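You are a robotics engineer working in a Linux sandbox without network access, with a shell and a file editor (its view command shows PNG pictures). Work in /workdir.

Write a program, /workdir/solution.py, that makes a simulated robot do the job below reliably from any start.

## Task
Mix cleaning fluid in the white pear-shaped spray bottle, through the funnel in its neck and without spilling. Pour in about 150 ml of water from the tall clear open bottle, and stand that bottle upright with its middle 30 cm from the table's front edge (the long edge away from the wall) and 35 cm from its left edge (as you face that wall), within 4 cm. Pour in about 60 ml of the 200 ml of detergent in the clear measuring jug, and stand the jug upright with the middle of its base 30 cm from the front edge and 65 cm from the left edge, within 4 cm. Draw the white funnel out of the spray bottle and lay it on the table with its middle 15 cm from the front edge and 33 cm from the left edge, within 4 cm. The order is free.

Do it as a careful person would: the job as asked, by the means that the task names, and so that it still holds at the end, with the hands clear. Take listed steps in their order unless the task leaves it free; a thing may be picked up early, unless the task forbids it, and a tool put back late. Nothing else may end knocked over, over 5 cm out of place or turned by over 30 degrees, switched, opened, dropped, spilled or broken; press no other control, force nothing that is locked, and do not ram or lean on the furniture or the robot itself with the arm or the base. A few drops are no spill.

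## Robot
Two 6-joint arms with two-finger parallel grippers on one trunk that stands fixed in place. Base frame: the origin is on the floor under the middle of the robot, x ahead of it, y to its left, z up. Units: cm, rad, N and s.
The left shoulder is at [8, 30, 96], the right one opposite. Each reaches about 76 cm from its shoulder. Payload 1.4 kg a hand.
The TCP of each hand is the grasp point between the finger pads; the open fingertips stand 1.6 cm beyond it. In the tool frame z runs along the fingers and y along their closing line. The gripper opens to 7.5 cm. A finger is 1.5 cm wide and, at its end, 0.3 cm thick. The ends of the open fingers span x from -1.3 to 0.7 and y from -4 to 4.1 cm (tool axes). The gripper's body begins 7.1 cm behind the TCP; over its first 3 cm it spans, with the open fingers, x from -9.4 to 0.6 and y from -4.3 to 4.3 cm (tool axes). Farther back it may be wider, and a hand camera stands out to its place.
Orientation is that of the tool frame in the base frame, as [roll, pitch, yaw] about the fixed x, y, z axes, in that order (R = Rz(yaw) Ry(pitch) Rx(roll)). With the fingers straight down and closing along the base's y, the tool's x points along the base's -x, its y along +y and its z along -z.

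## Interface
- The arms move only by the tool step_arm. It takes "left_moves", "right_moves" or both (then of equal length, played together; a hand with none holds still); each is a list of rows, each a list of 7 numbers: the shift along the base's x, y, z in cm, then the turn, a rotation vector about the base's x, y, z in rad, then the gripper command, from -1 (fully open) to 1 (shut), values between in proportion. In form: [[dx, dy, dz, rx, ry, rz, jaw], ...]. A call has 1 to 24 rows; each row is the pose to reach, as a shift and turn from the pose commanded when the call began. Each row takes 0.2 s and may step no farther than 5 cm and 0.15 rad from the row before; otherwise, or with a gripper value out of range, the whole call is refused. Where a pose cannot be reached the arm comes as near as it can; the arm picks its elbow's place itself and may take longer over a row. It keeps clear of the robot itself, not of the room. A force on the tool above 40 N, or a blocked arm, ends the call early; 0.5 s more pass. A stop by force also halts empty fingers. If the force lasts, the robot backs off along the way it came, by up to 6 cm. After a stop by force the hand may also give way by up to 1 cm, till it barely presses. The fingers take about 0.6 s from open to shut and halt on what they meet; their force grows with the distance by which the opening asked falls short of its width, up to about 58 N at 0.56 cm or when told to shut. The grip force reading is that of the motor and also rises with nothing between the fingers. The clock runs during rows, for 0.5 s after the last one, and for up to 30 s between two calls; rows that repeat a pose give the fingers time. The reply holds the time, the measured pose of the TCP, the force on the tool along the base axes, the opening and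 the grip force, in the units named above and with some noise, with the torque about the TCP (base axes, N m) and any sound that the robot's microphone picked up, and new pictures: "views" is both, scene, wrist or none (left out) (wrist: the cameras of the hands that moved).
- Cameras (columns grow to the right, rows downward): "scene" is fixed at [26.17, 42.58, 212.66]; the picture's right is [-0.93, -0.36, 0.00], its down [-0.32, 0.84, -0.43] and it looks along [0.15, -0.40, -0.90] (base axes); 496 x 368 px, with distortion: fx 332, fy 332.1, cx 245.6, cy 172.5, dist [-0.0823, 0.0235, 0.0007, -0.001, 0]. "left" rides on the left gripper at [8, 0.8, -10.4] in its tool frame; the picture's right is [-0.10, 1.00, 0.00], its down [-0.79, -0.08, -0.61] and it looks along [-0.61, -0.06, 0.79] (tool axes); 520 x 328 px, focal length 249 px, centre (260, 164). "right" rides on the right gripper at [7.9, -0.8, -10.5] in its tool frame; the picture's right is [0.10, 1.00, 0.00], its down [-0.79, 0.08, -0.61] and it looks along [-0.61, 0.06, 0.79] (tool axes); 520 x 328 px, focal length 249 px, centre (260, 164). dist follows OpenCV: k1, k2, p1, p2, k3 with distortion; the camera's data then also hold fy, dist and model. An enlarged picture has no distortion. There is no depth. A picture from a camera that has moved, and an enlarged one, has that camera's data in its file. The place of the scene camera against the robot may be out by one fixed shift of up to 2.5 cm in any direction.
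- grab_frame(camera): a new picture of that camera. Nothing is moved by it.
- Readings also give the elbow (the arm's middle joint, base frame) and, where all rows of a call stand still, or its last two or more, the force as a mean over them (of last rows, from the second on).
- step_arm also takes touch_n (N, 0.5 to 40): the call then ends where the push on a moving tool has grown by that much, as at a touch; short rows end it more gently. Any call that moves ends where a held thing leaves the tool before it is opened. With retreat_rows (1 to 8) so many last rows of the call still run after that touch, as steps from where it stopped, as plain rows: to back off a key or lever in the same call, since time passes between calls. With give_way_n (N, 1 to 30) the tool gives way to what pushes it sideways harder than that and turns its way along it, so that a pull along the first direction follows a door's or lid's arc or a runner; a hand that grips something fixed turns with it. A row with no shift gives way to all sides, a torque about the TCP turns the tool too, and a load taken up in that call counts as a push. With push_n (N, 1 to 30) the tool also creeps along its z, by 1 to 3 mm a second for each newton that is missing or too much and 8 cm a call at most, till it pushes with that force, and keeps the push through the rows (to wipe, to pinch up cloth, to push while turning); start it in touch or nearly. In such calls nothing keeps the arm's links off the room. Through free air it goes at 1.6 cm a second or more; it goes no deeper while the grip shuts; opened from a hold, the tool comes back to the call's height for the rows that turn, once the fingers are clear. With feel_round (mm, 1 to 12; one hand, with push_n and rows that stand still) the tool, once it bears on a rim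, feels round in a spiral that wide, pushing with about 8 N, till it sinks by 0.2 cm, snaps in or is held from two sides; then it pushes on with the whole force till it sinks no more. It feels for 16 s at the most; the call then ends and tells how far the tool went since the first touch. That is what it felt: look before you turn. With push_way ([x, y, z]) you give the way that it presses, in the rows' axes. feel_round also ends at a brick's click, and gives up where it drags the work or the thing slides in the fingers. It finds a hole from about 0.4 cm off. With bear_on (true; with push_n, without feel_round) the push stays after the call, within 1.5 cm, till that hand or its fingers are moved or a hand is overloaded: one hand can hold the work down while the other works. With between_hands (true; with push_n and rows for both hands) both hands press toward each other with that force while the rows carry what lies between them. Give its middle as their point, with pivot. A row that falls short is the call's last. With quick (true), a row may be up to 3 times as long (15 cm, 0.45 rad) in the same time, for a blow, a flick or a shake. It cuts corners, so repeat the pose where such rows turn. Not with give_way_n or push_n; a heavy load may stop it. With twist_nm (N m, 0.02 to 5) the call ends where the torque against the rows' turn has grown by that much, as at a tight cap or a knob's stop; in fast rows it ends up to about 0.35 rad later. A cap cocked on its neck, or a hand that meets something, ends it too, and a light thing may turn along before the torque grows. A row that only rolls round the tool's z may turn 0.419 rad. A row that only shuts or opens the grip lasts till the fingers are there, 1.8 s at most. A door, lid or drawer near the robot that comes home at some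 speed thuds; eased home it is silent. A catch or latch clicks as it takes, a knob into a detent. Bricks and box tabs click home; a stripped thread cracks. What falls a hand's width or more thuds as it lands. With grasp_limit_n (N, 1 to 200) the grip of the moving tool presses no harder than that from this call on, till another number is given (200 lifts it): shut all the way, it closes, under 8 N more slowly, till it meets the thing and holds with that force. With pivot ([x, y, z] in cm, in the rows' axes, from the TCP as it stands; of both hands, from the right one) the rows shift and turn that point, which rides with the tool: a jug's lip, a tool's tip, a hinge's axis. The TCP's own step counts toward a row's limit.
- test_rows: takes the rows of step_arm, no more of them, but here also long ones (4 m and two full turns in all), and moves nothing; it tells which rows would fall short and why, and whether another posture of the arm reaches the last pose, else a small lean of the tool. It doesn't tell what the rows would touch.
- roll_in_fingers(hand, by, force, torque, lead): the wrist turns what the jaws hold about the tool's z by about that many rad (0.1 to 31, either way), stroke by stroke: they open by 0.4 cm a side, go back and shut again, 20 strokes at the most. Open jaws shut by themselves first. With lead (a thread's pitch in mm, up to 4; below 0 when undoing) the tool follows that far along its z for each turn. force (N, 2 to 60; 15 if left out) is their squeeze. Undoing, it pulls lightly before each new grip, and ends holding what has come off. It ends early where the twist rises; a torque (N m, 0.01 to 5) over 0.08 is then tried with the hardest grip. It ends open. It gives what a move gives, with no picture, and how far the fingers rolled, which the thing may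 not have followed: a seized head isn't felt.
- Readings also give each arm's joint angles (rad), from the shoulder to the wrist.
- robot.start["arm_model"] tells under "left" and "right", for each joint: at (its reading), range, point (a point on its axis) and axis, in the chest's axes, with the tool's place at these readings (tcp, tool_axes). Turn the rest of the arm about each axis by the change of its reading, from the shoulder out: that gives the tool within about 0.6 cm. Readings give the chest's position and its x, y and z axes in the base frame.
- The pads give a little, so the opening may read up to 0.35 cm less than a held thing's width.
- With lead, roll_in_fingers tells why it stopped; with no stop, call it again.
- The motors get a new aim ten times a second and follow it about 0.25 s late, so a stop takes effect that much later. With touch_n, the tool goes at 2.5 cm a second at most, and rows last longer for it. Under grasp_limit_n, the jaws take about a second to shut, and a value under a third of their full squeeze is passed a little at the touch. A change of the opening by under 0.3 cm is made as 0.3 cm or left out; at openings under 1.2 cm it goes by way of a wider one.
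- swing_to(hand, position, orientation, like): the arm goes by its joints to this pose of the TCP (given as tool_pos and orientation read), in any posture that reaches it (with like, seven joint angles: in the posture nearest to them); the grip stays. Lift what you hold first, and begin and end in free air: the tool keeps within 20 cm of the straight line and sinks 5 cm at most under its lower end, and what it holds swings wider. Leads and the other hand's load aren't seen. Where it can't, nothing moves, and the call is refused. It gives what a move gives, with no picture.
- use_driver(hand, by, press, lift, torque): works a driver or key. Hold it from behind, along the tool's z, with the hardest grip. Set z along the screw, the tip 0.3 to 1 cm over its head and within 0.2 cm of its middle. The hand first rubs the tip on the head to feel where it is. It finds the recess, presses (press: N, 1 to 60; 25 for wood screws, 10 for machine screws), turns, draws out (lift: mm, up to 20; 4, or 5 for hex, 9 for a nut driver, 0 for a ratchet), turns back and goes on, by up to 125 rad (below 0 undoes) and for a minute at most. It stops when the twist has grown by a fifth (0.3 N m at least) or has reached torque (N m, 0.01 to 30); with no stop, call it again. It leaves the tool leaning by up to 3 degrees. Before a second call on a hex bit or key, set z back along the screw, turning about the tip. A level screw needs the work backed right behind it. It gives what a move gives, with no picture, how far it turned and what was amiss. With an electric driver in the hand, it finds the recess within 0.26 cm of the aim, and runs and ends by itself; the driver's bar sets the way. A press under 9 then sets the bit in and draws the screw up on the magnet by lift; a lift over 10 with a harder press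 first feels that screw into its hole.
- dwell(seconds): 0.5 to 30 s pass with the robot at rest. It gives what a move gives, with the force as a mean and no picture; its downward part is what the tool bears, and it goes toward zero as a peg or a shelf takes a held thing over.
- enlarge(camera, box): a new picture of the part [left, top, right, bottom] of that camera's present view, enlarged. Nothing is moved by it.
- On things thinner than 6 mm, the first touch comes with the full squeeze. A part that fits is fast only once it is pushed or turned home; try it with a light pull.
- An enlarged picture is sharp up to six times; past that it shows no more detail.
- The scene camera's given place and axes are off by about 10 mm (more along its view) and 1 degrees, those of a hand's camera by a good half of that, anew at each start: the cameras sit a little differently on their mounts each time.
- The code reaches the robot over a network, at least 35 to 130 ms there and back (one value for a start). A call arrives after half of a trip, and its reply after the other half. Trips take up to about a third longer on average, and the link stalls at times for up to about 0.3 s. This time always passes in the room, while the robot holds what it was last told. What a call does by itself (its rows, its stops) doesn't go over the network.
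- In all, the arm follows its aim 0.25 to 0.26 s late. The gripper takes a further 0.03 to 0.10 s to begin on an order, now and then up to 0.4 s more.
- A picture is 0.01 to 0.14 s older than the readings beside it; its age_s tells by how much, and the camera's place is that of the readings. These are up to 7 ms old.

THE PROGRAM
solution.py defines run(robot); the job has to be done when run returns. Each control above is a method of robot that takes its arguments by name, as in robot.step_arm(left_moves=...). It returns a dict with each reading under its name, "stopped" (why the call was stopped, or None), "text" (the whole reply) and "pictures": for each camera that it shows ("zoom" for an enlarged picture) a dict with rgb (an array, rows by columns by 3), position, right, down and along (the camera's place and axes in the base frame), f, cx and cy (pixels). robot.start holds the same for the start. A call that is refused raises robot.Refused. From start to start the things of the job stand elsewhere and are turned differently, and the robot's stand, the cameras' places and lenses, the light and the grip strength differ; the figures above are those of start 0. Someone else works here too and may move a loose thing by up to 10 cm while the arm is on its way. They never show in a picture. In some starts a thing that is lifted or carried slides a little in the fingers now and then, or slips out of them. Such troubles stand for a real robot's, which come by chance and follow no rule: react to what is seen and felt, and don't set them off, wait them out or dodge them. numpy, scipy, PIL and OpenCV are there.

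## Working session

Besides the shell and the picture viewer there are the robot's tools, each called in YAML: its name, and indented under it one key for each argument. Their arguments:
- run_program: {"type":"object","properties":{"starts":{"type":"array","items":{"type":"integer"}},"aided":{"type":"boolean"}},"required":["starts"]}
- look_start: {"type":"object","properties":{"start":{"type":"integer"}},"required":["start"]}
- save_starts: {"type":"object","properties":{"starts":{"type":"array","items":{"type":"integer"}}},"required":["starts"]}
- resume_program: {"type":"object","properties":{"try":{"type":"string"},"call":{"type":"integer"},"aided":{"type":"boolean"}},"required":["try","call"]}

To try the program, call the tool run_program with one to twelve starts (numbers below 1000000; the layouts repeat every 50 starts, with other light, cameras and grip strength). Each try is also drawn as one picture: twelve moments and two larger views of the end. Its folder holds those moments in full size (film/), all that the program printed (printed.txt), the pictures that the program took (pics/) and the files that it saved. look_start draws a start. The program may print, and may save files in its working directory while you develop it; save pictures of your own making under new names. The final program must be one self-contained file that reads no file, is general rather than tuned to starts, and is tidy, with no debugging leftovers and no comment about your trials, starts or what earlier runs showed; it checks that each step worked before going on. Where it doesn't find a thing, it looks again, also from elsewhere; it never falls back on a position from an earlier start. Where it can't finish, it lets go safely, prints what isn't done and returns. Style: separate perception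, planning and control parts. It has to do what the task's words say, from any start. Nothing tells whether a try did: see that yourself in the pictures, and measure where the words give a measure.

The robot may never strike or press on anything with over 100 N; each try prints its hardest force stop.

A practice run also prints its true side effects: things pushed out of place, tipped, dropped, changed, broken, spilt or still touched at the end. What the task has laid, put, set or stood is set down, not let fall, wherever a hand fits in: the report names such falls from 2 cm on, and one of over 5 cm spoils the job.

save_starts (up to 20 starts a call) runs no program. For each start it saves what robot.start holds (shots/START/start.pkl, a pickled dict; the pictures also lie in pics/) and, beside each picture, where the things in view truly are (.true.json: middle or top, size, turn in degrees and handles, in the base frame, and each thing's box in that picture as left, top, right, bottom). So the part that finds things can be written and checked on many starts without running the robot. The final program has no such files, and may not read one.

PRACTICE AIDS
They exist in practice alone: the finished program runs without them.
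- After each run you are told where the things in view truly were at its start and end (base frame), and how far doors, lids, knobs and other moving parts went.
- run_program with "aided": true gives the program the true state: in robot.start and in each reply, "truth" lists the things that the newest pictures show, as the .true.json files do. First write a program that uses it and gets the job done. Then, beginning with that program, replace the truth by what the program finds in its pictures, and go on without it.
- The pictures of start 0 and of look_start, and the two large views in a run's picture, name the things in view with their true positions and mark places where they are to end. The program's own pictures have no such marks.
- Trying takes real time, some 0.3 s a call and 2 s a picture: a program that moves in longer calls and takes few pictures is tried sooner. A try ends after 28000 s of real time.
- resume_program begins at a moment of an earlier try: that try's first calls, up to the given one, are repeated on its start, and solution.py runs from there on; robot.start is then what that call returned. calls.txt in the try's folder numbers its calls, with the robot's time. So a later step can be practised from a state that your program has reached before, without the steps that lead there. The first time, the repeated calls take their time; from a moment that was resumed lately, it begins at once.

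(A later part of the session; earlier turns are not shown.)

```bash
cd /workdir && cat dev/src/38_world.py dev/src/34_scene.py
```

```text
# ----------------------------------------------------------------------------------------------
# Perception: where everything is
#
# Places are kept in the scene camera's frame. Each arm has a bias that leads from its readings to
# that frame; it is renewed whenever the hand's camera sees a thing whose place is known.
# ----------------------------------------------------------------------------------------------

# Fits better than these are trusted.
SURE = {SPRAYER: 0.62, BARE_SPRAYER: 0.55, JUG: 0.55, BOTTLE: 0.42, FUNNEL: 0.7}
SURE_FROM_HAND = 0.36
CLEARLY_BETTER = 0.06   # a fit has to be this much better than what is believed to replace it


class World:
    """The table, the things on it, and the looks that keep their places up to date."""

    def __init__(self, link, arms):
        self.scene = SceneCamera(link)
        self.arms = arms
        self.table = None
        self.places = {}                        # the poses of the things that are not in a hand
        self.clutter = np.zeros((0, 4))
        self.blind_spots = np.zeros((0, 3))     # places from which a hand's camera failed to see

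    def balls(self, *but):
        """Balls that fill the things and the arms, but for those named."""
        places = {**self.places, **{arm.held: arm.held_place for arm in self.arms if arm.held}}
        parts = [place_balls(place, thing.balls) for thing, place in places.items() if thing not in but]
        return np.concatenate([np.zeros((0, 4)), *parts, *(arm.balls() for arm in self.arms if arm not in but)])

    def _hide_others(self, picture, camera, point, *but):
        """Leaves out of the picture whatever is in front of the point."""
        balls = place_balls(inverse(camera), self.balls(*but) + [0, 0, 0, 0.4])
        picture.hide_balls(balls[np.linalg.norm(balls[:, :3], axis=1) < np.linalg.norm(point - camera[:3, 3])])

    def _free_spots(self, thing):
        """All spots on the near part of the table that no other thing takes."""
        spots = apply(self.table, lattice(np.arange(1, 50, 0.5), np.arange(-110, -2, 0.5), [0]))[:, :2]
        for other, place in self.places.items():
            if other is not thing:
                spots = spots[np.linalg.norm(spots - apply(place, other.middle)[:2], axis=1) > 6]
        return spots

    # From the scene camera

    def survey(self, things):
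        """Looks the whole table over for these things; returns those that were not seen."""
        panorama, camera = self.scene.panorama(), self.scene.pose
        if self.table is None:
            self.table, camera = self.scene.find_table(panorama), self.scene.pose
        unseen = []
        for thing in things:
            panorama.hide_balls(place_balls(inverse(camera), self.balls(thing)))
            if not self.refresh(thing, find_on_table(panorama, camera, thing, self._free_spots(thing))[0]):
                unseen.append(thing)
        panorama.hide_balls(place_balls(inverse(camera), self.balls() + [0, 0, 0, 2.5]))
        self.clutter = self.scene.find_clutter(panorama, self.table)
        return unseen

    def _close_up(self, thing, place, reach):
        picture = self.scene.close_up(apply(place, thing.middle), 14 + reach)
        self._hide_others(picture, self.scene.pose, place[:3, 3], thing)
        return picture

    def refresh(self, thing, guess=None):
        """Looks closely for a thing at a guessed place, or where it was and around there; tells whether it was seen."""
        known, guess = guess is None, self.places[thing] if guess is None else guess
        camera, middle = self.scene.pose, apply(guess, thing.middle)[:2]
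        picture, view = self._close_up(thing, guess, 2), inverse(camera) @ guess
        share = share_shown(picture, thing.outline, view)
        if share < 0.35:
            return False
        place, quality = find_on_table(picture, camera, thing, middle + lattice(span(2, 0.35), span(2, 0.35)))
        if quality > SURE[thing]:
            better = quality > agreement_near(picture, thing.outline, view, thing.middle) + CLEARLY_BETTER
            if not known or better and (share > 0.8 or moved(place, guess) > 1.2):
                slid = make_pose(place[:3, 3] - guess[:3, 3]) @ guess
                turned = quality > agreement_near(picture, thing.outline, inverse(camera) @ slid, thing.middle) + 0.04
                self.places[thing] = place if not known or turned and not thing.round else slid
            return True
        if not known or share < 0.6:
            return False
        picture = self._close_up(thing, guess, 12)
        picture.hide_balls(place_balls(inverse(camera), self.balls(thing)))
        place, quality = find_on_table(picture, camera, thing, middle + lattice(span(12, 0.35), span(12, 0.35)))
        return quality > 0.8 * SURE[thing] and self.refresh(thing, place)

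    def find_drop(self, arm):
        """How much lower than expected the thing hangs that an arm has just lifted."""
        thing, place = arm.held, arm.held_place
        picture, view = self._close_up(thing, place, 2), inverse(self.scene.pose)
        drops = np.arange(0, LIFT + 2, 0.75)
        fits = [refine(picture, thing.outline, lambda step: view @ nudge(step, arm.pose[:3, 3]) @ lower,
                       np.zeros(6), [0.35, 0.35, 0.6] + [2 * DEG] * 3, (7, 5, 3, 2)) for lower in shift(z=-drops) @ place]
        best = np.argmax([quality for _, quality in fits] - CLEARLY_BETTER * (drops > 1))
        return drops[best] - fits[best][0][2]

    def check_still(self):
        """Makes sure that nothing on the table has moved; returns the things that were seen."""
        before = dict(self.places)
        seen = [thing for thing in before if self.refresh(thing)]
        for thing in seen:
            if not close_to(self.places[thing], before[thing], 1.5, 10 * DEG):
                raise Moved(f"the {thing.name} has moved")
        return seen

    # From the hands

    def search(self, arm, thing):
        """Looks the table over from a hand, which first takes its bearings from what is known."""
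        for landmark in set(self.places) - {thing}:
            with suppress(Trouble):
                self.sight(arm, landmark)
        picture = arm.camera.look(arm.opening)
        picture.hide_balls(place_balls(inverse(arm.eye), self.balls(thing, arm)))
        place, quality = find_on_table(picture, arm.eye, thing, self._free_spots(thing))
        found = quality > SURE_FROM_HAND + 0.16
        if found:
            self.places[thing] = place
        return found

    def _fit_from(self, arm, thing, pose_of, spread, enlarged):
        """Fits unknowns to what a hand's camera shows of the thing. Also tells whether they clearly differ from 0."""
        expected = pose_of(np.zeros(len(spread)))

        def cleared(picture):
            self._hide_others(picture, arm.eye, apply(arm.eye @ expected, thing.middle), thing, arm)
            for holder in self.arms:
                for corners in gripper_blocks(holder.opening) * (holder.held is thing and holder is not arm):
                    picture.hide(apply(inverse(arm.eye) @ holder.pose, corners), 2)
            return picture

        picture = cleared(arm.camera.look(arm.opening))
        values, quality = fit(picture, thing.side_view, pose_of, spread)
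        if quality < SURE_FROM_HAND:
            self.blind_spots = np.r_[self.blind_spots, [arm.eye[:3, 3]]]
            raise Trouble(f"the {arm.side} hand does not see the {thing.name}")
        if enlarged:
            picture = cleared(arm.camera.close_up(arm.opening, place_balls(pose_of(values), thing.balls)))
            values, quality = refine(picture, thing.side_view, pose_of, values, spread, (8, 5, 3, 3, 2))
        return values, quality > agreement_near(picture, thing.side_view, expected, thing.middle) + CLEARLY_BETTER

    def sight(self, arm, thing, enlarged=False):
        """Looks at a thing on the table from the hand; returns how far it was from where the arm expected it."""
        expected = inverse(arm.pose) @ self.places[thing]
        confirmed = thing in self.check_still()
        place, reading = self.places[thing], arm.reading
        tied = any(each.sighted_at is not None for each in self.arms)
        fresh = arm.sighted_at is not None and close_to(reading, arm.sighted_at, 14, 25 * DEG)
        bias = arm.bias * np.r_[1, 1, [1 if fresh else 0.7] * 4]
        spread = np.r_[[1.0 if tied else 2.5] * 2, 0.35 if fresh else 0.5,
                       np.array([3, 3, 2]) * (0.45 if fresh else 1) * DEG, 2 * DEG]
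        lever = reading[:3, 3] - apply(reading, WRIST)      # most of the play lies in the wrist

        def change(values):
            return np.concatenate([values[..., :3] + np.cross(values[..., 3:6], lever), values[..., 3:6]], -1)

        def pose_of(values):
            hand = nudge(bias + change(values), reading[:3, 3]) @ reading
            return inverse(hand @ arm.camera.mount) @ place @ turn(z=values[..., 6])

        values, _ = self._fit_from(arm, thing, pose_of, spread, enlarged)
        drift = values[:3] * [1, 1, 0] * (tied and not confirmed)
        self.places[thing] = make_pose(-drift) @ place @ turn(z=values[6])
        arm.bias, arm.sighted_at = bias + change(values) - np.r_[drift, 0, 0, 0], reading
        for other in self.arms:
            if other.sighted_at is None:
                other.bias[:2] = arm.bias[:2]
        surprise = moved(inverse(arm.pose) @ self.places[thing], expected)
        if fresh and surprise > 2.5:
            raise Moved(f"the {thing.name} is not where it was")
        return surprise

    def check_seen(self, arm, thing):
        """Makes sure that a thing is still where this hand, which has not moved, last saw it."""
        self.check_still()
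        view = inverse(arm.eye) @ self.places[thing]
        values, changed = self._fit_from(arm, thing, lambda step: view @ nudge(step, thing.middle),
                                         [1, 1, 0.1] + [0.3 * DEG] * 3, False)
        if changed and np.linalg.norm(values[:3]) > 0.7:
            raise Moved(f"the {thing.name} has moved")

    def sight_held(self, arm):
        """Looks from the hand at how the thing lies in its fingers."""
        view, hold = inverse(arm.hold @ arm.camera.mount), arm.hold
        values, changed = self._fit_from(arm, arm.held, lambda step: view @ nudge(step, hold[:3, 3]),
                                         [0.5] * 3 + [5 * DEG] * 3, False)
        if changed:
            arm.hold = inverse(nudge(values, hold[:3, 3])) @ hold

    def watch(self, watcher, arm, play, slide=1.6):
        """The pose of the held thing as the other hand sees it, and whether that clearly is not the expected one.

        It may be turned by about the play, and may have slid about this far.
        """
        place, centre = arm.held_place, arm.hold[:3, 3]
        view = inverse(watcher.eye) @ place
        values, changed = self._fit_from(watcher, arm.held, lambda step: view @ nudge(step, centre),
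                                         [0.8, 0.8, slide, play, play, play], True)
        return place @ nudge(values, centre), changed

    @staticmethod
    def gauge(viewer, vessel, place, expected, doubt):
        """What the vessel holds, by the latest picture of the viewer's camera."""
        volume, clearness = read_gauge(viewer.camera.latest, vessel, inverse(viewer.eye) @ place, place[2, :3],
                                       expected, doubt)
        if clearness < 0.62:
            raise Trouble(f"the level in the {vessel.name} does not show")
        return volume
# ----------------------------------------------------------------------------------------------
# Perception: the scene camera
# ----------------------------------------------------------------------------------------------


def camera_pose(data):
    pose = make_pose(data["position"])
    pose[:3, :3] = Rotation.from_matrix(np.c_[data["right"], data["down"], data["along"]]).as_matrix()
    return pose


def as_picture(data):
    return Picture(data["rgb"], data["f"], (data["cx"], data["cy"]))


class SceneCamera:
    """The fixed camera. The table's edges put its pose right; then it finds what stands on the table."""

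    ZOOM = 2.6

    def __init__(self, link):
        self.link = link
        self.data = link.start["pictures"]["scene"]
        self.pose = camera_pose(self.data)
        self.size = np.array(self.data["rgb"].shape[1::-1])
        self.centre = np.array([self.data["cx"], self.data["cy"]])

    def _enlarge(self, corner, size):
        box = [int(value) for value in np.r_[corner, corner + size]]
        return self.link.call("enlarge", camera="scene", box=box)["pictures"]["zoom"]

    def panorama(self):
        """The whole view, put together from nine enlarged pictures."""
        size = tuple(int(side) for side in self.size * self.ZOOM)
        focal, centre = self.data["f"] * self.ZOOM, self.centre * self.ZOOM
        rgb, missing = np.zeros((size[1], size[0], 3), np.uint8), np.ones(size[::-1], np.uint8)
        for corner in lattice([0, 0.32, 0.64], [0, 0.32, 0.64]):
            part = self._enlarge(corner * self.size, 0.36 * self.size)
            scale = focal / part["f"]
            warp = np.c_[scale * np.eye(2), centre - scale * np.array([part["cx"], part["cy"]])]
            filled = cv2.erode((part["rgb"].max(2) > 0).astype(np.uint8), np.ones((3, 3)), borderValue=0)
            fresh = cv2.warpAffine(filled, warp, size, flags=cv2.INTER_NEAREST) * missing > 0
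            rgb[fresh] = cv2.warpAffine(np.asarray(part["rgb"], np.uint8), warp, size)[fresh]
            missing[fresh] = 0
        picture = Picture(rgb, focal, centre)
        picture.hidden = cv2.dilate(missing, np.ones((9, 9)))
        return picture

    def close_up(self, point, half):
        """An enlarged picture that reaches this far to each side of the point."""
        local = apply(inverse(self.pose), point)
        ray = local[:2] / local[2]
        pixel = self.centre + self.data["f"] * ray * (1 + self.data.get("dist", [0])[0] * ray @ ray)
        size = self.size * min(1.0, 2 * half * self.data["f"] / local[2] / self.size[1])
        return as_picture(self._enlarge(np.clip(pixel - size / 2, 0, self.size - size), size))

    def find_table(self, panorama):
        """The pose of the table's front left corner. Also corrects the camera's own pose."""
        small = cv2.resize(panorama.rgb, None, fx=1 / 3, fy=1 / 3, interpolation=cv2.INTER_AREA) + 6
        warmth = 150 * np.log(small[..., :1] / small[..., 1:2])
        coarse = Picture(np.dstack([warmth, warmth, 20 * np.log(small[..., 1:2])]),
                         panorama.focal / 3, (panorama.centre - 1) / 3)
        coarse.hidden = cv2.dilate(cv2.resize(panorama.hidden, small.shape[1::-1]), np.ones((5, 5)))
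        given = camera_pose(self.data)
        places = lattice(np.arange(15, 55, 1.0), np.arange(5, 85, 1.0), [0])
        scores = agreement(coarse, table_outline, inverse(given) @ standing(places), 3)
        spread = [1.5] * 3 + [1.2 * DEG] * 3 + [500, 500, 0.3 * DEG]

        def pose_of(values):
            return inverse(nudge(values, given[:3, 3]) @ given) @ standing(values[..., 6:])

        fits = [refine(coarse, table_outline, pose_of, np.r_[np.zeros(6), places[i]], spread, (12, 8, 5, 3, 2))
                for i in best_apart(scores, places, 5, 3)]
        values, quality = max(fits, key=lambda each: each[1])
        if quality < 0.4:
            raise Trouble("the table's edges were not found")
        values, _ = refine(panorama, table_outline, pose_of, values, spread, (4, 3, 2))
        self.pose = nudge(values, given[:3, 3]) @ given
        return standing(values[6:])

    def find_clutter(self, panorama, table):
        """Balls over whatever else lies on the table, which is told by its sharp edges."""
        cell = 2.5
        cells = apply(table, lattice(np.arange(4, 60, cell), np.arange(4 - TABLE_WIDTH, -3, cell), [2.0]))
        pixels = panorama.project(apply(inverse(self.pose), cells[:, None] + lattice(span(1, 0.25), span(1, 0.25), [0])))
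        shades = np.log(cv2.GaussianBlur(panorama.rgb, (0, 0), 1) + 8)
        sharp = cv2.morphologyEx(shades, cv2.MORPH_GRADIENT, np.ones((5, 5))).max(2)
        taken = ((sample(sharp, pixels) > 0.55) & panorama.shows(pixels)).mean(1) > 0.2
        return np.c_[cells[taken], np.full(taken.sum(), cell)]
```

```bash
cd /workdir && cat dev/debug.py dev/t_dose.py dev/s.py dev/ed.py dev/build.sh
```

```text
# ---- dev hooks (appended by build.sh dev) ----
import pickle as _pk, time as _tm, traceback as _tb
np.set_printoptions(precision=2, suppress=True, linewidth=200)
_LOG, _NOW = [], {"t": 0, "truth": {}}
_out = open("debug.txt", "w")
def _say(*a): print("%5.1f" % _NOW["t"], *a, file=_out, flush=True)
def _p(T): return "%s az%d pitch%d" % (T[:3, 3].round(1), bearing(T[:3, 2]) / DEG, -np.arcsin(np.clip(T[2, 2],-1,1)) / DEG)
def _d(d): return "%s %s" % (d[:3].round(1), (d[3:] / DEG).round(1))
def _n(t): return {SPRAYER: "S", BARE_SPRAYER: "B", JUG: "J", BOTTLE: "W", FUNNEL: "F"}[t]
def _keep(tag, picture, thing, pose, **k):
    _LOG.append(dict(tag=tag, t=_NOW["t"], rgb=picture.rgb.astype("u1"), f=picture.focal, c=picture.centre, hidden=np.packbits(picture.hidden, 1), thing=thing and thing.name, pose=pose, **k))
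    return len(_LOG) - 1
def _hook(owner, name):
    def deco(f):
        old = owner[name] if isinstance(owner, dict) else getattr(owner, name)
        new = lambda *a, **k: f(old, *a, **k)
        owner.__setitem__(name, new) if isinstance(owner, dict) else setattr(owner, name, new)
    return deco
_last = {}
@_hook(globals(), "refine")
def _(old, picture, outline, pose_of, *a):
    r = old(picture, outline, pose_of, *a); _last.update(pic=picture, pose=pose_of(r[0]), q=r[1]); return r
@_hook(globals(), "agreement_near")
def _(old, *a):
    keep = dict(_last); r = old(*a); _last.update(keep, h0=r); return r
@_hook(World, "find_drop")
def _(old, self, arm):
    r = old(self, arm); tr = _NOW["truth"].get(arm.held.name, {})
    _say("drop %.1f foot believed %.1f true" % (r, arm.held_place[2, 3]), tr.get("foot_top_z"), "#%d" % _keep("scene", _last["pic"], arm.held, inverse(self.scene.pose) @ shift(z=-r) @ arm.held_place)); return r
@_hook(globals(), "fit")
def _(old, picture, outline, pose_of, *a):
    r = old(picture, outline, pose_of, *a); _last.update(pic=picture, pose=pose_of(r[0]), q=r[1], q0=r[1]); return r
@_hook(World, "_fit_from")
def _(old, self, arm, thing, *a):
    try: return old(self, arm, thing, *a)
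    finally:
        _last["id"] = "#%d q%.2f/%.2f/%.2f" % (_keep(arm.side, _last["pic"], thing, _last["pose"]), _last["q0"], _last["q"], _last.get("h0", 0))
        if _last["q0"] < SURE_FROM_HAND: _say("  failed fit", _last["id"])
@_hook(HandCamera, "calibrate")
def _(old, self):
    m = self.mount; r = old(self); _say("calibrate", self.side, "q%.2f" % _last["q"], _d(difference(self.mount, m))); return r
@_hook(globals(), "find_on_table")
def _(old, picture, camera, thing, spots):
    r = old(picture, camera, thing, spots); _last["sq"] = r[1]
    if (r[1] < SURE[thing] + 0.04 or thing is FUNNEL) and picture.rgb.shape[1] < 600: _say("  weak scene fit", _n(thing), r[0][:2, 3], "q%.2f #%d" % (r[1], _keep("scene", picture, thing, inverse(camera) @ r[0])))
    _last["scene"] = picture, inverse(camera) @ r[0]
    return r
@_hook(World, "refresh")
def _(old, self, thing, *a, **k):
    b = self.places.get(thing); r = old(self, thing, *a, **k)
    if r and (b is None or not close_to(b, self.places[thing], 0.5, 0.1)): _say("  scene:", _n(thing), "q%.2f" % _last["sq"], apply(self.places[thing], FUNNEL_MIDDLE if thing is FUNNEL else thing.middle)[:2] - self.table[:2, 3], "yaw %d" % (bearing(self.places[thing][:3, 0]) / DEG), "" if b is None else "MOVED " + _d(difference(self.places[thing], b)) + " #%d" % _keep("scene", _last["scene"][0], thing, _last["scene"][1]))
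    return r
@_hook(World, "survey")
def _(old, self, *a):
    r = old(self, *a)
    if "off" not in _NOW and SPRAYER in self.places and "spray bottle" in _NOW["truth"]: _NOW["off"] = (self.places[SPRAYER][:3, 3] - _NOW["truth"]["spray bottle"]["centre"]) * [1, 1, 0]
    _pk.dump((self.clutter, self.table), open("clutter.pkl", "wb")); return r
@_hook(World, "sight")
def _(old, self, arm, thing, *a, **k):
    r = old(self, arm, thing, *a, **k); _say("sight", arm.side, _n(thing), _last["id"], "surprise %.2f bias" % r, _d(arm.bias)); return r
def _err(arm):
    tr = _NOW["truth"].get(arm.held.name)
    if not tr: return ""
    m = apply(arm.held_place, {FUNNEL: FUNNEL_MIDDLE, JUG: (-1.35, 0, 7.25), BOTTLE: (0, 0, 11.45)}[arm.held])
    return "tilt %.1f/%s err %s" % (tilt_of(arm.held_place) / DEG, tr.get("tilt"), (m - tr["centre"] - _NOW.get("off", 0)).round(1))
@_hook(World, "sight_held")
def _(old, self, arm, *a, **k):
    h = arm.hold; old(self, arm, *a, **k)
    _say("held", _n(arm.held), _last["id"], "" if h is arm.hold else "HOLD " + _d(difference(arm.hold, h)), _err(arm))
    _LOG[-1].update(place=arm.held_place)
@_hook(World, "watch")
def _(old, self, watcher, arm, *a):
    r = old(self, watcher, arm, *a)
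    _say("watch", _n(arm.held), _last["id"], "in tool", _d(difference(inverse(arm.pose) @ r[0] @ arm.hold, np.eye(4))), _err(arm))
    _LOG[-1].update(place=arm.held_place); return r
@_hook(Arm, "note_slide")
def _(old, self, *a):
    h = self.hold; old(self, *a); _say("HOLD", _d(difference(self.hold, h)), _err(self))
@_hook(Arm, "_send")
def _(old, self, *a, **k):
    def rel():
        tr = self.held and _NOW["truth"].get(self.held.name)
        return tr and apply(inverse(self.reading), tr["centre"]).tolist()
    b, o = rel(), self.opening; old(self, *a, **k); c = rel()
    if b and c and np.linalg.norm(np.subtract(b, c)) > 2.6: _say("  TRUESLIDE", _n(self.held), np.subtract(c, b).round(1), o, self.opening, _err(self))
@_hook(globals(), "read_gauge")
def _(old, picture, vessel, view, up, expected, doubt):
    r = old(picture, vessel, view, up, expected, doubt)
    if vessel is BOTTLE: _keep("own", picture, vessel, view)
    _last["c"] = r[1]; _say("GAUGE", _n(vessel), "#%d" % (len(_LOG) - 1), "%.1f c%.2f expected %.0f" % (*r, expected))
    _LOG[-1].update(gauge=(view, up, expected, doubt), extra=[vessel.waterlines(vessel.filled(r[0], up)[-1] @ up, up)[0][::3]]); return r
@_hook(Dose, "note_pour")
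def _(old, self, tilt):
    _last["aimed"] = self.next_tilt; old(self, tilt)
@_hook(Dose, "note_level")
def _(old, self, volume):
    p = self.last_pour; old(self, volume)
    if not p: _say("DOSE fill %.1f c%.2f" % (volume, _last["c"]))
    if p: _say("DOSE aimed %.1f %s left %.1f c%.2f poured %.1f lag %.1f" % (_last["aimed"] / DEG, _last.get("tt") or p[0] / DEG, volume, _last["c"], self.poured, self.lag / DEG))
@_hook(Arm, "wait")
def _(old, self, seconds):
    old(self, seconds)
    if seconds > 3 and self.held: _last["tt"] = _err(self)
@_hook(Arm, "_stay")
def _(old, self):
    R = self.link.readings; _say("STAY lead", _d(difference(self.sent, self.reading)), "joints", R[self.side + "_joint angles"], "cmd", joints_for(self.side, self.sent)[0], R[self.side + "_ft_force"], R[self.side + "_moment"], "trim", _d(self.trim)); old(self)
@_hook(Arm, "_step")
def _(old, self, *a, **k):
    old(self, *a, **k); d = difference(self.sent, self.reading); n = np.linalg.norm(d[:3])
    if n > _last.get("lead", 4): _last["lead"] = n; _say("  lead %.1f" % n, _d(d), "friction %.1f" % self.friction)
@_hook(Arm, "shut")
def _(old, self, thing, grip, place):
    try: old(self, thing, grip, place)
    finally: _say("shut", self.side, _n(thing), self.opening, _p(self.pose), "off", _d(difference(inverse(place) @ self.pose, grip.way[-1])), "trim", _d(self.trim))
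@_hook(Arm, "let_go")
def _(old, self, *a):
    _say("let go", self.side, _p(self.pose), "miss", _d(difference(self.reading, self.goal)), "trim", _d(self.trim), _NOW["truth"].get(self.held and self.held.name, {}).get("foot_top_z")); r = self.reading
    old(self, *a); _say("   sprang", _d(difference(self.reading, r)))
@_hook(Arm, "move")
def _(old, self, *a, **k):
    old(self, *a, **k); d = difference(self.reading, self.goal)
    if np.linalg.norm(d[:3]) > 1.7: _say("  move", self.side, _p(self.goal), "miss", _d(d), "load", self.load[3:])
@_hook(globals(), "cheapest")
def _(old, choices, what):
    r = old(choices, what); _say("plan", what, r.arm.side, "cost %.1f" % r.cost, _p(r.place @ r.grip.way[-1])); return r
@_hook(globals(), "plan_watch")
def _(old, world, watcher, arm, stance, *a):
    r = old(world, watcher, arm, stance, *a); _say("stance", wrap(stance) / DEG, "eye", (r @ watcher.camera.mount)[:3, 3].round()); return r
@_hook(globals(), "plan_gauges")
def _(old, world, arm, upright, *a):
    r = old(world, arm, upright, *a); _say("  gauge yaws", [round(difference(p, upright)[5] / DEG) for p in r]); return r
@_hook(Trouble, "__init__")
def _(old, self, *a): old(self, *a); _say("TROUBLE", *a)
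class _Robot:
    def __init__(s, r):
        s.r = r; s.start = dict(r.start); s.Refused = r.Refused
        if "left" not in s.start["pictures"]: s.start["pictures"] = {c: r.grab_frame(camera=c)["pictures"][c] for c in ("scene", "left", "right")}
    def __getattr__(s, n):
        def call(**k):
            r = getattr(s.r, n)(**k); _NOW["t"] = r.get("t", _NOW["t"])
            if r.get("truth"): _NOW["truth"].update({t["name"]: t for t in r["truth"]})
            extra = [l for l in r["text"].split("\n") if not l.startswith(("left_", "right_", "chest", "t:", "stops so", "left joints", "right joints")) and l.strip()]
            if extra and not r.get("pictures"): _say("  text:", extra)
            return r
        return call
@_hook(globals(), "run")
def _(old, robot):
    try: old(_Robot(robot))
    except Exception: _say(_tb.format_exc()); print("CRASH", _tb.format_exc()[-300:])
    finally: _pk.dump(_LOG, open("fits.pkl", "wb"))
import re,glob,numpy as np,sys
for f in sorted(glob.glob('runs/%s_start*/debug.txt'%sys.argv[1])):
    out=[];v=None;prev=0
    for l in open(f):
        m=re.search(r'GAUGE (\w)',l)
        if m: v=m[1]
        m=re.search(r'DOSE fill ([\d.]+)',l)
        if m and v==sys.argv[2]: out.append('F%.0f'%float(m[1]))
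        m=re.search(r'DOSE aimed ([\d.]+) (?:tilt )?([\d.]+).* poured ([-\d.]+) lag ([-\d.]+)',l)
        if m and v==sys.argv[2]: out.append('%.0f(%s%.1f)'%(float(m[3]),'%+.1f '%(float(m[2])-float(m[1])) if v=='W' else '',float(m[4])))
    print(f[5:16].strip('/'),*out)
import sys,glob,re
for d in sorted(glob.glob(f'/workdir/runs/{sys.argv[1]}_start*'),key=lambda s:int(s.split('start')[-1])):
    L=open(d+'/debug.txt').read().split('\n'); dose=[]; odd=[]; q={}
    for l in L:
        if m:=re.search(r'DOSE fill (\d+)\.\d c0(\S+)',l): dose.append(f'| F{m[1]}({m[2]})')
        elif m:=re.search(r'DOSE aimed.* c(\S+) poured (\S+)\.\d lag (\S+)',l): dose.append(f'{m[2]}[{m[3]}]'+(f'({m[1]})' if float(m[1])<0.72 else ''))
        elif re.search(r'TROUBLE|^ *\S+ HOLD|TRUESLIDE|text|Error|failed fit',l) or (m:=re.search(r'drop (\S+)',l)) and abs(float(m[1]))>1.2: odd.append(l[:130])
        if m:=re.search(r'(sight \w+|watch|held) (\w) #(\d+) q(\S+?)/',l):
            k=m[1][0]+m[2]; q[k]=min(q.get(k,(9,)),(float(m[4]),m[3]))
    print('==',d.split('/')[-1],' '.join(f'{k}{v[0]:.2f}#{v[1]}' for k,v in q.items() if v[0]<0.6)); print(' '.join(dose))
    for l in odd[:int(sys.argv[2]) if sys.argv[2:] else 8]: print(l)
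def edit(p,*pairs):
    p='/workdir/dev/src/'+p if '/' not in p else p
    s=open(p).read()
    for a,b in pairs:
        if isinstance(a,tuple):
            i=s.index(a[0]); j=s.index(a[1],i) if a[1] else len(s); s=s[:i]+b+s[j:]
        else:
            assert s.count(a)==1,(p,a,s.count(a)); s=s.replace(a,b)
    open(p,'w').write(s)
cd /workdir; python - "$@" <<'P'
import glob,sys
s='\n\n'.join(open(f).read() for f in sorted(glob.glob('dev/src/*.py')))
if sys.argv[1:]: s+=open('dev/debug.py').read()+''.join(open(f).read() for f in sys.argv[2:])
open('solution.py','w').write(s); compile(s,'solution.py','exec'); print(s.count('\n'),'lines')
P
```

```bash
cd /workdir && grep -n -E "TROUBLE|STAY|text|let go|shut|HOLD|TRUESLIDE|drop|  move" runs/032_start28/debug.txt | cut -c1-230 | head -70; python dev/t_dose.py "03[0-2]" W; python dev/t_dose.py "03[0-2]" J
```

```text
11: 33.2 shut left W 5.61 [ 54.7  13.6 103.7] az-19 pitch11 off [ 0.1 -0.1  0. ] [ 0.1 -0.1  0.1] trim [ 0.1  0.  -0.3] [ 0.6  0.4 -0. ]
12: 36.6   text: ['stopped in row 11 (left hand): the arm was blocked; the commanded pose is now the measured one']
14: 37.4 drop -0.0 foot believed 93.8 true [93.4, 116.6] #4
18: 55.1   TRUESLIDE W [-2.1  2.1  0.3] 5.56 5.56 tilt 44.4/41 err [ 0.  -0.5  0.6]
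20: 60.8   TRUESLIDE W [ 2.1 -1.8 -0.3] 5.56 5.56 tilt 1.0/3 err [ 0.7 -0.   0.3]
24: 68.6   TRUESLIDE W [-2.4  1.8  0.2] 5.56 5.56 tilt 44.2/44 err [0.7 0.  0.2]
28: 96.1   TRUESLIDE W [ 2.7 -2.  -0.2] 5.56 5.56 tilt 1.3/4 err [ 0.7 -0.2  0.4]
32:105.7   TRUESLIDE W [-2.6  1.8  0.3] 5.56 5.56 tilt 44.3/44 err [0.8 0.  0.2]
35:115.7 STAY lead [-0.3  0.   2.8] [-3.8 -2.4 -1. ] joints [0.634, 0.335, 0.0, 1.203, 0.295, 1.054, 1.278] cmd [-0.63  0.33  1.18  0.24 -0.54 -1.31] [-10.1, 5.7, -10.8] [-0.02, -0.27, 0.11] trim [ 0.  -0.1 -0.1] [-0.3  0.5 -0.4]
36:116.5 TROUBLE the left arm stopped: something is in its way
37:125.4   TRUESLIDE W [ 2.6 -2.1 -0.2] 5.56 5.56 tilt 0.6/3 err [ 0.8 -0.1  0.4]
38:142.2 let go left [ 54.7  13.4 103.8] az-20 pitch9 miss [-0.  -0.1  0.4] [-0.3 -1.2 -0.3] trim [-0.   0.  -0.7] [ 0.5  0.4 -0.3] [92.0, 115.1]
45:168.8 shut left W 5.58 [ 54.8  13.6 104. ] az-19 pitch10 off [-0.1  0.1  0.3] [ 0.5 -0.   0.1] trim [ 0.3 -0.1  0.1] [ 0.1 -0.  -0.1]
46:171.6 drop -0.3 foot believed 94.2 true [93.8, 116.9] #23
50:185.2   TRUESLIDE W [-0.7 -2.6  0.2] 5.58 5.58 tilt 44.6/46 err [0.6 0.4 0.1]
53:191.5   text: ['stopped in row 16 (left hand): the arm was blocked; the commanded pose is now the measured one']
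54:192.4   TRUESLIDE W [ 0.9  2.7 -0.2] 5.58 5.58 tilt 0.1/2 err [-0.9  0.6  0. ]
58:200.3   TRUESLIDE W [-0.7 -2.9  0.3] 5.58 5.58 tilt 44.7/45 err [-0.2  0.3  0.1]
62:209.1 STAY lead [-0.   0.2  3.3] [-1.  -5.5  0.7] joints [0.538, 0.372, 0.0, 1.141, 0.328, 1.749, -1.325] cmd [-0.54  0.36  1.12  0.27  0.2   1.36] [-9.7, 6.4, -10.6] [-0.29, -0.1, -0.09] trim [ 0.2 -0.1 -0.7] [1.  0.2 0.3]
63:209.9 TROUBLE the left arm stopped: something is in its way
64:218.8   TRUESLIDE W [ 0.8  3.  -0.3] 5.58 5.58 tilt 1.1/3 err [-1.   0.6 -0.1]
65:233.6 let go left [ 54.9  13.6 104.3] az-19 pitch8 miss [ 0.1 -0.   0.7] [-0.8 -1.5 -0. ] trim [-0.  -0.1 -0.6] [-0.1  0.4  0. ] [92.0, 115.1]
73:263.4 shut right J 0.59 [ 50.6 -24.1 105.2] az-32 pitch35 off [-0.1  0.  -0. ] [ 0.1  0.4 -0.2] trim [0.2 0.5 0.2] [-0.  -1.1 -0.1]
74:266.3 drop 0.1 foot believed 95.6 true [95.5, 110.4] #39
75:278.0 let go right [ 43.2 -24.3 105.1] az33 pitch34 miss [ 0.  -0.   0.2] [-0.1 -0.8  0.2] trim [0.1 0.4 0.3] [ 0.5 -1.8  0.3] [91.8, 107.3]
83:301.5 shut right J 0.97 [ 44.  -39.3 101. ] az-19 pitch19 off [ 0.1 -0.2  0.3] [-0.8 -1.1 -0.2] trim [0.5 0.2 1.1] [-0.8 -2.8 -0.4]
84:304.6 drop -0.2 foot believed 94.3 true [93.6, 109.5] #45
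91:326.4   move right [ 55.5 -15.9 130.3] az-9 pitch-8 miss [ 0.7 -1.8 -1.6] [9.4 2.3 1.6] load [3.61]
95:337.7   move right [ 55.4 -15.4 130.6] az-9 pitch-9 miss [ 0.6 -2.  -1.5] [9.6 2.2 1.1] load [3.53]
96:343.0   move right [ 57.  -22.  126.8] az-8 pitch0 miss [ 0.6  0.6 -1.6] [-1.1  1.5  0.6] load [3.53]
100:348.4   move right [ 55.3 -15.  130.8] az-9 pitch-10 miss [ 0.6 -2.2 -1.3] [9.8 2.2 0.5] load [3.41]
104:359.1   move right [ 55.3 -14.9 130.8] az-9 pitch-10 miss [ 0.6 -2.1 -1.4] [9.4 2.4 0.6] load [3.27]
108:369.3   move right [ 55.3 -14.9 130.8] az-9 pitch-10 miss [ 0.7 -2.3 -1.3] [9.5 2.2 0.5] load [3.21]
109:374.8   move right [ 57.  -22.  126.8] az-8 pitch0 miss [ 0.7  0.7 -1.4] [-1.3  1.3  0.1] load [3.21]
113:393.3 let go right [ 66.8 -28.2 101.8] az10 pitch16 miss [ 0.4 -0.1  1.1] [ 0.3 -2.2  0.1] trim [ 0.2  0.2 -0.8] [-0.1 -0.4 -0.2] [91.8, 107.0]
121:420.7 shut left W 5.56 [ 55.2  12.9 103.6] az-19 pitch11 off [-0.1  0.1 -0.1] [-0.4  0.1  0.1] trim [ 0.3 -0.  -0.2] [ 0.3  0.3 -0.1]
122:423.5 drop -0.1 foot believed 94.5 true [94.2, 117.3] #65
126:437.1   TRUESLIDE W [-0.8 -2.6  0.1] 5.56 5.56 tilt 44.2/46 err [ 0.6 -0.1  0.1]
129:443.3   text: ['stopped in row 16 (left hand): the arm was blocked; the commanded pose is now the measured one']
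130:444.2   TRUESLIDE W [ 0.9  2.7 -0.4] 5.56 5.54 tilt 0.8/4 err [-0.5  0.5 -0.1]
134:452.0   TRUESLIDE W [-0.8 -2.8  0.2] 5.54 5.54 tilt 44.5/44 err [0.2 0.1 0. ]
138:474.3   move left [ 58.9   6.8 120.1] az-33 pitch14 miss [ 0.4 -0.4 -2.1] [2.1 1.7 0.3] load [2.62]
140:474.3 HOLD [-0.   0.5  0.5] [0. 0. 0.] tilt 46.3/44 err [ 0.2  0.8 -0.1]
141:474.3 TROUBLE the water bottle slid in the fingers
142:480.1   TRUESLIDE W [ 1.   2.9 -0.3] 5.53 5.53 tilt 0.6/7 err [-0.8  0.8 -0.4]
143:493.8 let go left [ 55.6  12.8 104. ] az-19 pitch11 miss [-0.1  0.1  0.1] [ 0.2  0.  -0.1] trim [ 0. -0. -0.] [0. 0. 0.] [91.9, 115.4]
151:520.4 shut left W 5.56 [ 56.5  12.6 103.7] az-19 pitch11 off [-0.1  0.1 -0. ] [-0.   0.2  0.4] trim [ 0.2 -0.  -0.2] [0.4 0.3 0.2]
152:523.3   text: ['stopped in row 9 (left hand): the arm was blocked; the commanded pose is now the measured one']
153:524.2   move left [ 53.8  10.9 110.7] az-20 pitch3 miss [ 0.   0.1 -2. ] [1.  2.5 0.2] load [2.64]
154:524.2 drop -0.2 foot believed 93.5 true [92.8, 115.9] #83
155:528.2   TRUESLIDE W [ 5.6 -0.2 -0.4] 5.53 5.53 tilt 1.6/2 err [0.6 0.  6. ]
159:533.3 HOLD [0.  0.  6.2] [0. 0. 0.] tilt 1.6/2 err [ 0.8 -0.  -0.1]
160:538.1 let go left [ 60.9   9.1 109.6] az-45 pitch10 miss [-0.2  0.   0.1] [-0.1 -0.3  0. ] trim [ 0. -0. -0.] [0. 0. 0.] [91.9, 115.2]
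162:541.6 TROUBLE the water bottle slid in the fingers
169:571.1 shut left W 5.63 [ 59.6   9.6 103.7] az-35 pitch10 off [ 0.1  0.  -0. ] [0.  0.  0.1] trim [ 0.3 -0.1 -0.4] [0.1 0.6 0.1]
170:574.0   text: ['stopped in row 9 (left hand): the arm was blocked; the commanded pose is now the measured one']
171:574.9   move left [ 57.    8.3 110.7] az-35 pitch3 miss [ 0.1  0.1 -2.3] [0.9 2.9 0.2] load [2.64]
172:574.9 drop 0.3 foot believed 93.3 true [93.0, 116.3] #91
178:594.8   TRUESLIDE W [ 0.9  2.6 -0.2] 5.63 5.63 tilt 1.0/1 err [-0.3  0.9 -0.3]
182:604.4 STAY lead [ 0.2 -0.   3.3] [-0.9 -5.7 -0.1] joints [0.436, 0.351, 0.0, 1.105, 0.387, 1.435, -0.859] cmd [-0.44  0.34  1.08  0.33 -0.13  0.89] [-9.2, 6.0, -10.9] [-0.21, -0.09, -0.05] trim [ 0. -0. -0.] [0. 0. 0.]
183:605.2 TROUBLE the left arm stopped: something is in its way
184:609.7   TRUESLIDE W [ 0.8  2.7 -0.5] 5.63 5.56 tilt 0.9/2 err [-0.1  0.7 -0.2]
185:621.6 let go left [ 59.5   9.7 103.7] az-39 pitch10 miss [-0.   0.1  0.3] [ 0.1 -0.3  0.1] trim [0. 0. 0.] [0. 0. 0.] [92.0, 115.0]
192:649.9 shut left W 5.58 [ 59.5   9.6 103.7] az-34 pitch11 off [ 0. -0. -0.] [-0.1 -0.   0.2] trim [ 0.1 -0.2 -0.3] [0.  0.7 0.4]
193:652.8   text: ['stopped in row 9 (left hand): the arm was blocked; the commanded pose is now the measured one']
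194:653.7   move left [ 57.    8.5 110.7] az-35 pitch3 miss [ 0.   0.1 -2.5] [1.  3.2 0.3] load [2.64]
195:653.7 drop 0.1 foot believed 93.1 true [92.5, 115.9] #103
199:667.3   TRUESLIDE W [-0.8 -2.5  0.2] 5.58 5.58 tilt 44.3/46 err [ 0.8 -0.3  0.1]
201:673.6   TRUESLIDE W [ 0.9  2.5 -0.2] 5.58 5.58 tilt 0.6/1 err [-0.3  1.2 -0.3]
205:683.3   TRUESLIDE W [-1.  -2.8  0.3] 5.58 5.58 tilt 44.6/46 err [ 0.2  0.5 -0.2]
030_start20
030_start21
030_start30
030_start33
031_start13
031_start20
031_start21
031_start27
031_start28
031_start33
032_start21 F265 56(+0.2 -0.7) 123(+0.4 -0.6) 147(-0.2 -0.7)
032_start28 F280 18(+0.2 1.2) F252 F247 F237
032_start29 F260 62(+0.2 -0.9) 112(-0.5 -1.0) 134(-0.1 -0.9) 136(-0.4 -0.8) 140(+0.0 -0.3) 140(-0.2 -0.1) 140(+0.2 0.4) 140(+0.0 0.8) 150(+0.1 0.9)
032_start33 F258 40(+0.0 0.0) 98(+0.0 0.5) 126(+0.4 1.2) 166(+0.5 0.7)
032_start34 F269 55(-0.4 -1.2) 107(-0.3 -1.0) 116(+0.0 0.0) 142(+0.3 0.5)
032_start35 F267 31(+0.1 0.4) 102(-0.1 0.3) 137(+0.1 0.3) 152(-0.1 0.0)
030_start20
030_start21
030_start30
030_start33
031_start13
031_start20
031_start21
031_start27
031_start28
031_start33
032_start21 F202 F166 44(-0.8) 50(-0.0) 57(0.3)
032_start28 F206 9(0.6) 20(1.7) 39(1.6) 51(1.8) 58(2.0)
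032_start29 F200 24(-2.0) 37(-1.2) 52(-1.2) 59(-1.2)
032_start33 F199 19(-1.2) 38(-1.3) 36(1.3) 59(-0.1)
032_start34 F206 16(-0.7) 28(0.4) 48(-0.0) 58(0.1)
032_start35 F230 28(-2.8) 49(-3.2) 56(-2.7) 60(-2.8)
```

```bash
cd /workdir && cat dev/src/27_robot.py dev/src/10_geometry.py
```

```text
# ----------------------------------------------------------------------------------------------
# Models: the robot
# ----------------------------------------------------------------------------------------------

SIDES = {"left": 1, "right": -1}
FULL_OPENING = 7.5
FINGER_EDGE = [(-3.86, 0, -3), (-0.65, 0, 1.62), (0.6, 0, 1.6), (0.6, 0.26, 1.6), (0.63, 0.72, -1.13), (0.78, 2.11, -4.8)]


def finger_outline(side):
    """What a hand's camera sees of its open fingers, in the tool's frame. The hands mirror each other."""
    finger = np.array(FINGER_EDGE) + [0, FULL_OPENING / 2, 0]
    heel = [(1.12, -5.79, -6.3), (-0.4, -5.79, -6.3)]
    carrier = [(1.12, 2.3, -6.5), (1.12, 0.34, -6.5), (1.12, 0.34, -7.1)]
    return joined(*(curve(np.array(edge) * [1, SIDES[side], 1], 0.15)
                    for edge in (finger, finger * [1, -1, 1], heel, carrier)))


def gripper_blocks(opening):
    """The corners of convex blocks that cover the fingers and their rails, in the tool's frame."""
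    heel = lattice([-9.4, 1.15], [0, 2.2], [-6.3])
    tip, root = (np.array(corners) + [0, opening / 2, 0] for corners
                 in (FINGER_EDGE[:5], [*FINGER_EDGE[:3], *FINGER_EDGE[4:], (0.8, 2.35, -5.4), *heel]))
    return [tip, root, tip * [1, -1, 1], root * [1, -1, 1], lattice([-9, 1.2], [-6.2, 6.2], [-6.5, -10])]


SHOULDER = np.array([6.0, 30.0, 96.0])      # on the left arm's first axis
SHOULDER_OFFSET, UPPER_ARM, FOREARM, WRIST_LINK, ELBOW_KINK = 2.0, 26.4, 25.23, 7.4, 0.24
WRIST = np.array([-4.4, 0.0, -16.62])       # where the last two axes meet, in the tool's frame
JOINT_RANGES = np.array([(-2.0, 2.0), (-1.536, 1.536), (0.0, 3.054), (-1.536, 1.536), (-1.536, 1.536), (-2.059, 2.059)])
STIFFNESS = np.array([8000, 8000, 8000, 1000, 1000, 1000.0])    # N cm / rad
SINKING = np.array([0, 1, 1, 1, 0, 0]) / 115                    # turns of the joints that lower the tool by 1 cm
MOST_LEAD = 4.4     # an arm that ends a move 5 cm short of its command counts as blocked


def shoulder_of(side):
    return SHOULDER * [1, SIDES[side], 1]


def joints_for(side, poses):
    """The joint angles for poses of the tool, and the room (rad) that they leave; under 0 is out of reach."""
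    x, z = poses[..., :3, 0], poses[..., :3, 2]
    wrist = apply(poses, WRIST) - shoulder_of(side)
    swing = bearing(wrist)
    out, across = heading(swing), heading(swing + np.pi / 2)
    rise = np.arctan2(z[..., 2], dot(z, out))
    under = np.sin(rise)[..., None] * out - np.cos(rise)[..., None] * UP
    far = dot(wrist, out) - SHOULDER_OFFSET - WRIST_LINK * np.cos(rise)
    high = wrist[..., 2] - WRIST_LINK * np.sin(rise)
    bend = np.arccos(np.clip((far ** 2 + high ** 2 - UPPER_ARM ** 2 - FOREARM ** 2) / (2 * UPPER_ARM * FOREARM), -1, 1))
    lean = np.arctan2(far, high) - np.arctan2(FOREARM * np.sin(bend), UPPER_ARM + FOREARM * np.cos(bend))
    joints = np.stack([swing, lean, bend + ELBOW_KINK, np.pi / 2 - lean - bend - ELBOW_KINK - rise,
                       np.arcsin(np.clip(dot(z, across), -1, 1)),
                       np.arctan2(dot(np.cross(under, x), z), dot(under, x))], -1)
    room = np.minimum(joints - JOINT_RANGES[:, 0], JOINT_RANGES[:, 1] - joints).min(-1)
    return joints, np.minimum(room, (UPPER_ARM + FOREARM - np.hypot(far, high)) / 15)


def skeleton(side, joints):
    """For joint angles: a point on each axis, each axis, and the tool's pose."""
    swing, lean, elbow, nod, wave, roll = np.moveaxis(joints, -1, 0)
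    first = make_pose(shoulder_of(side)) @ turn(z=swing)
    second = first @ shift(SHOULDER_OFFSET) @ turn(y=lean)
    third = second @ shift(z=UPPER_ARM) @ turn(y=elbow - ELBOW_KINK)
    fourth = third @ shift(z=FOREARM) @ turn(y=nod + ELBOW_KINK)
    fifth = fourth @ shift(z=WRIST_LINK) @ turn(x=-wave)
    points = np.stack([frame[..., :3, 3] for frame in (first, second, third, fourth, fifth, fifth)], -2)
    axes = np.stack([first[..., :3, 2], *[first[..., :3, 1]] * 3, -fifth[..., :3, 0], fifth[..., :3, 2]], -2)
    return points, axes, fifth @ turn(z=roll) @ make_pose(-WRIST)


def sag(side, joints, load):
    """How far the joints give under a load: (x, y, z) in the tool's frame, and the weight."""
    points, axes, tool = skeleton(side, joints)
    centre = (tool @ make_pose(load[..., :3]))[..., None, :3, 3]
    return load[..., 3:] * dot(axes, np.cross(centre - points, -UP)) / STIFFNESS


def droop(side, joints, load):
    """Where that takes the tool, from where it is told to be."""
    told, sunk = (skeleton(side, each)[2][..., :3, 3] for each in (joints, joints + sag(side, joints, load)))
    return sunk - told


def hand_balls(opening):
    finger = np.array([(-0.3, 0, 0.4, 1.2), (-1.2, 0, -2, 1.8), (-1, 0.4, -5, 2.0), (-4.3, 0.4, -5.5, 2.0),
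                       (-7.6, 0.2, -7.3, 2.0)]) + [0, opening / 2, 0, 0]
    half = np.r_[finger, [(-1.2, 2.6, -8.3, 2.3), (-4.4, 2.6, -8.3, 2.3), (-7.4, 2.6, -8.3, 2.2)]]
    motor = [(-4.4, 0, -11.5, 3.4), (-4.4, 0, -16, 4.2), (-8.5, 0, -16.6, 3.5)]
    camera = [(1.5, 0, -12.2, 2.0), (5.3, 0, -12.2, 1.8), (9.1, 0, -11.7, 1.8)]
    return np.r_[half, half * [1, -1, 1, 1], motor, camera]


def arm_balls(side, joints):
    """Balls that fill the links of an arm, without its hand."""
    points = skeleton(side, joints)[0]
    shares = np.linspace(0.2, 1, 5)[:, None]
    centres = np.concatenate([points[..., k, None, :] * (1 - shares) + points[..., k + 1, None, :] * shares
                              for k in (1, 2)], -2)
    radii = np.array([5, 5, 5, 5.5, 7.5, 7, 6, 5, 4.5, 4.5])[:, None]
    return np.concatenate([centres, np.broadcast_to(radii, centres[..., :1].shape)], -1)
"""Mix cleaning fluid in a spray bottle: pour water and detergent through the funnel, then clear it away.

Parts: geometry, models, perception, planning, control, and the job itself.
Lengths are in cm, volumes in ml, forces in N, angles in rad; a pose is a 4 x 4 matrix.
"""
from collections import namedtuple
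from contextlib import suppress
from itertools import product

import cv2
import numpy as np
from scipy import ndimage
from scipy.sparse.csgraph import dijkstra
from scipy.spatial.distance import cdist
from scipy.spatial.transform import Rotation, Slerp


class Trouble(Exception):
    """A step did not work."""


class Moved(Trouble):
    """A thing is no longer where a step was planned for."""


# ----------------------------------------------------------------------------------------------
# Geometry
# ----------------------------------------------------------------------------------------------

DEG = np.pi / 180
UP = np.array([0.0, 0.0, 1.0])


def unit(v):
    return v / (np.linalg.norm(v, axis=-1, keepdims=True) + 1e-12)


def wrap(angle):
    return (angle + np.pi) % (2 * np.pi) - np.pi


def heading(angle):
    """The level unit vector(s) at this angle from the x axis."""
    angle = np.asarray(angle, float)
    return np.stack([np.cos(angle), np.sin(angle), np.zeros_like(angle)], -1)


def bearing(v):
    return np.arctan2(v[..., 1], v[..., 0])


def dot(a, b):
    return (a * b).sum(-1)


def make_pose(position=(0, 0, 0), rotvec=(0, 0, 0)):
    """One pose, or a stack of them."""
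    position, rotvec = np.broadcast_arrays(position, rotvec)
    pose = np.tile(np.eye(4), position.shape[:-1] + (1, 1))
    turns = Rotation.from_rotvec(np.array(rotvec, float).reshape(-1, 3)).as_matrix()
    pose[..., :3, :3], pose[..., :3, 3] = turns.reshape(position.shape + (3,)), position
    return pose


def shift(x=0.0, y=0.0, z=0.0):
    return make_pose(np.stack(np.broadcast_arrays(x, y, z), -1))


def turn(x=0.0, y=0.0, z=0.0):
    return make_pose(rotvec=np.stack(np.broadcast_arrays(x, y, z), -1))


def inverse(pose):
    return np.linalg.inv(pose)


def apply(pose, points):
    """Points (n, 3) or one point, moved by one pose or by each of a stack of poses."""
    points = np.asarray(points, float)
    if points.ndim == 1:
        return pose[..., :3, :3] @ points + pose[..., :3, 3]
    return points @ np.swapaxes(pose[..., :3, :3], -1, -2) + pose[..., None, :3, 3]


def nudge(step, centre):
    """The motion that turns by step[3:6] about the centre and shifts by step[0:3]."""
    return make_pose(centre + step[..., :3], step[..., 3:6]) @ make_pose(-centre)


def difference(pose, origin):
    """Shift and rotation vector from one pose to another, in the axes both are given in."""
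    rotvec = Rotation.from_matrix(pose[:3, :3] @ origin[:3, :3].T).as_rotvec()
    return np.r_[pose[:3, 3] - origin[:3, 3], rotvec]


def moved(pose, origin):
    return float(np.linalg.norm(pose[:3, 3] - origin[:3, 3]))


def tilt_of(pose):
    return np.arccos(np.clip(pose[2, 2], -1, 1))


def close_to(pose, other, distance, angle):
    return moved(pose, other) < distance and np.linalg.norm(difference(pose, other)[3:]) < angle


def between(start, end, step=2.0, angle=0.08):
    """Evenly spaced poses on the straight way from start (left out) to end."""
    change = difference(end, start)
    count = int(np.ceil(max(np.linalg.norm(change[:3]) / step, np.linalg.norm(change[3:]) / angle, 1)))
    parts = np.linspace(0, 1, count + 1)[1:, None]
    return nudge(parts * change, start[:3, 3]) @ start


def resample(points, spacing):
    """A polyline with its points evenly spaced."""
    points = np.asarray(points, float)
    length = np.r_[0, np.cumsum(np.linalg.norm(np.diff(points, axis=0), axis=1))]
    at = np.linspace(0, length[-1], max(2, int(round(length[-1] / spacing)) + 1))
    return np.stack([np.interp(at, length, column) for column in points.T], -1)


def lattice(*axes):
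    return np.stack(np.meshgrid(*axes, indexing="ij"), -1).reshape(-1, len(axes))


def span(half, step):
    count = int(round(half / step))
    return np.arange(-count, count + 1) * step
```

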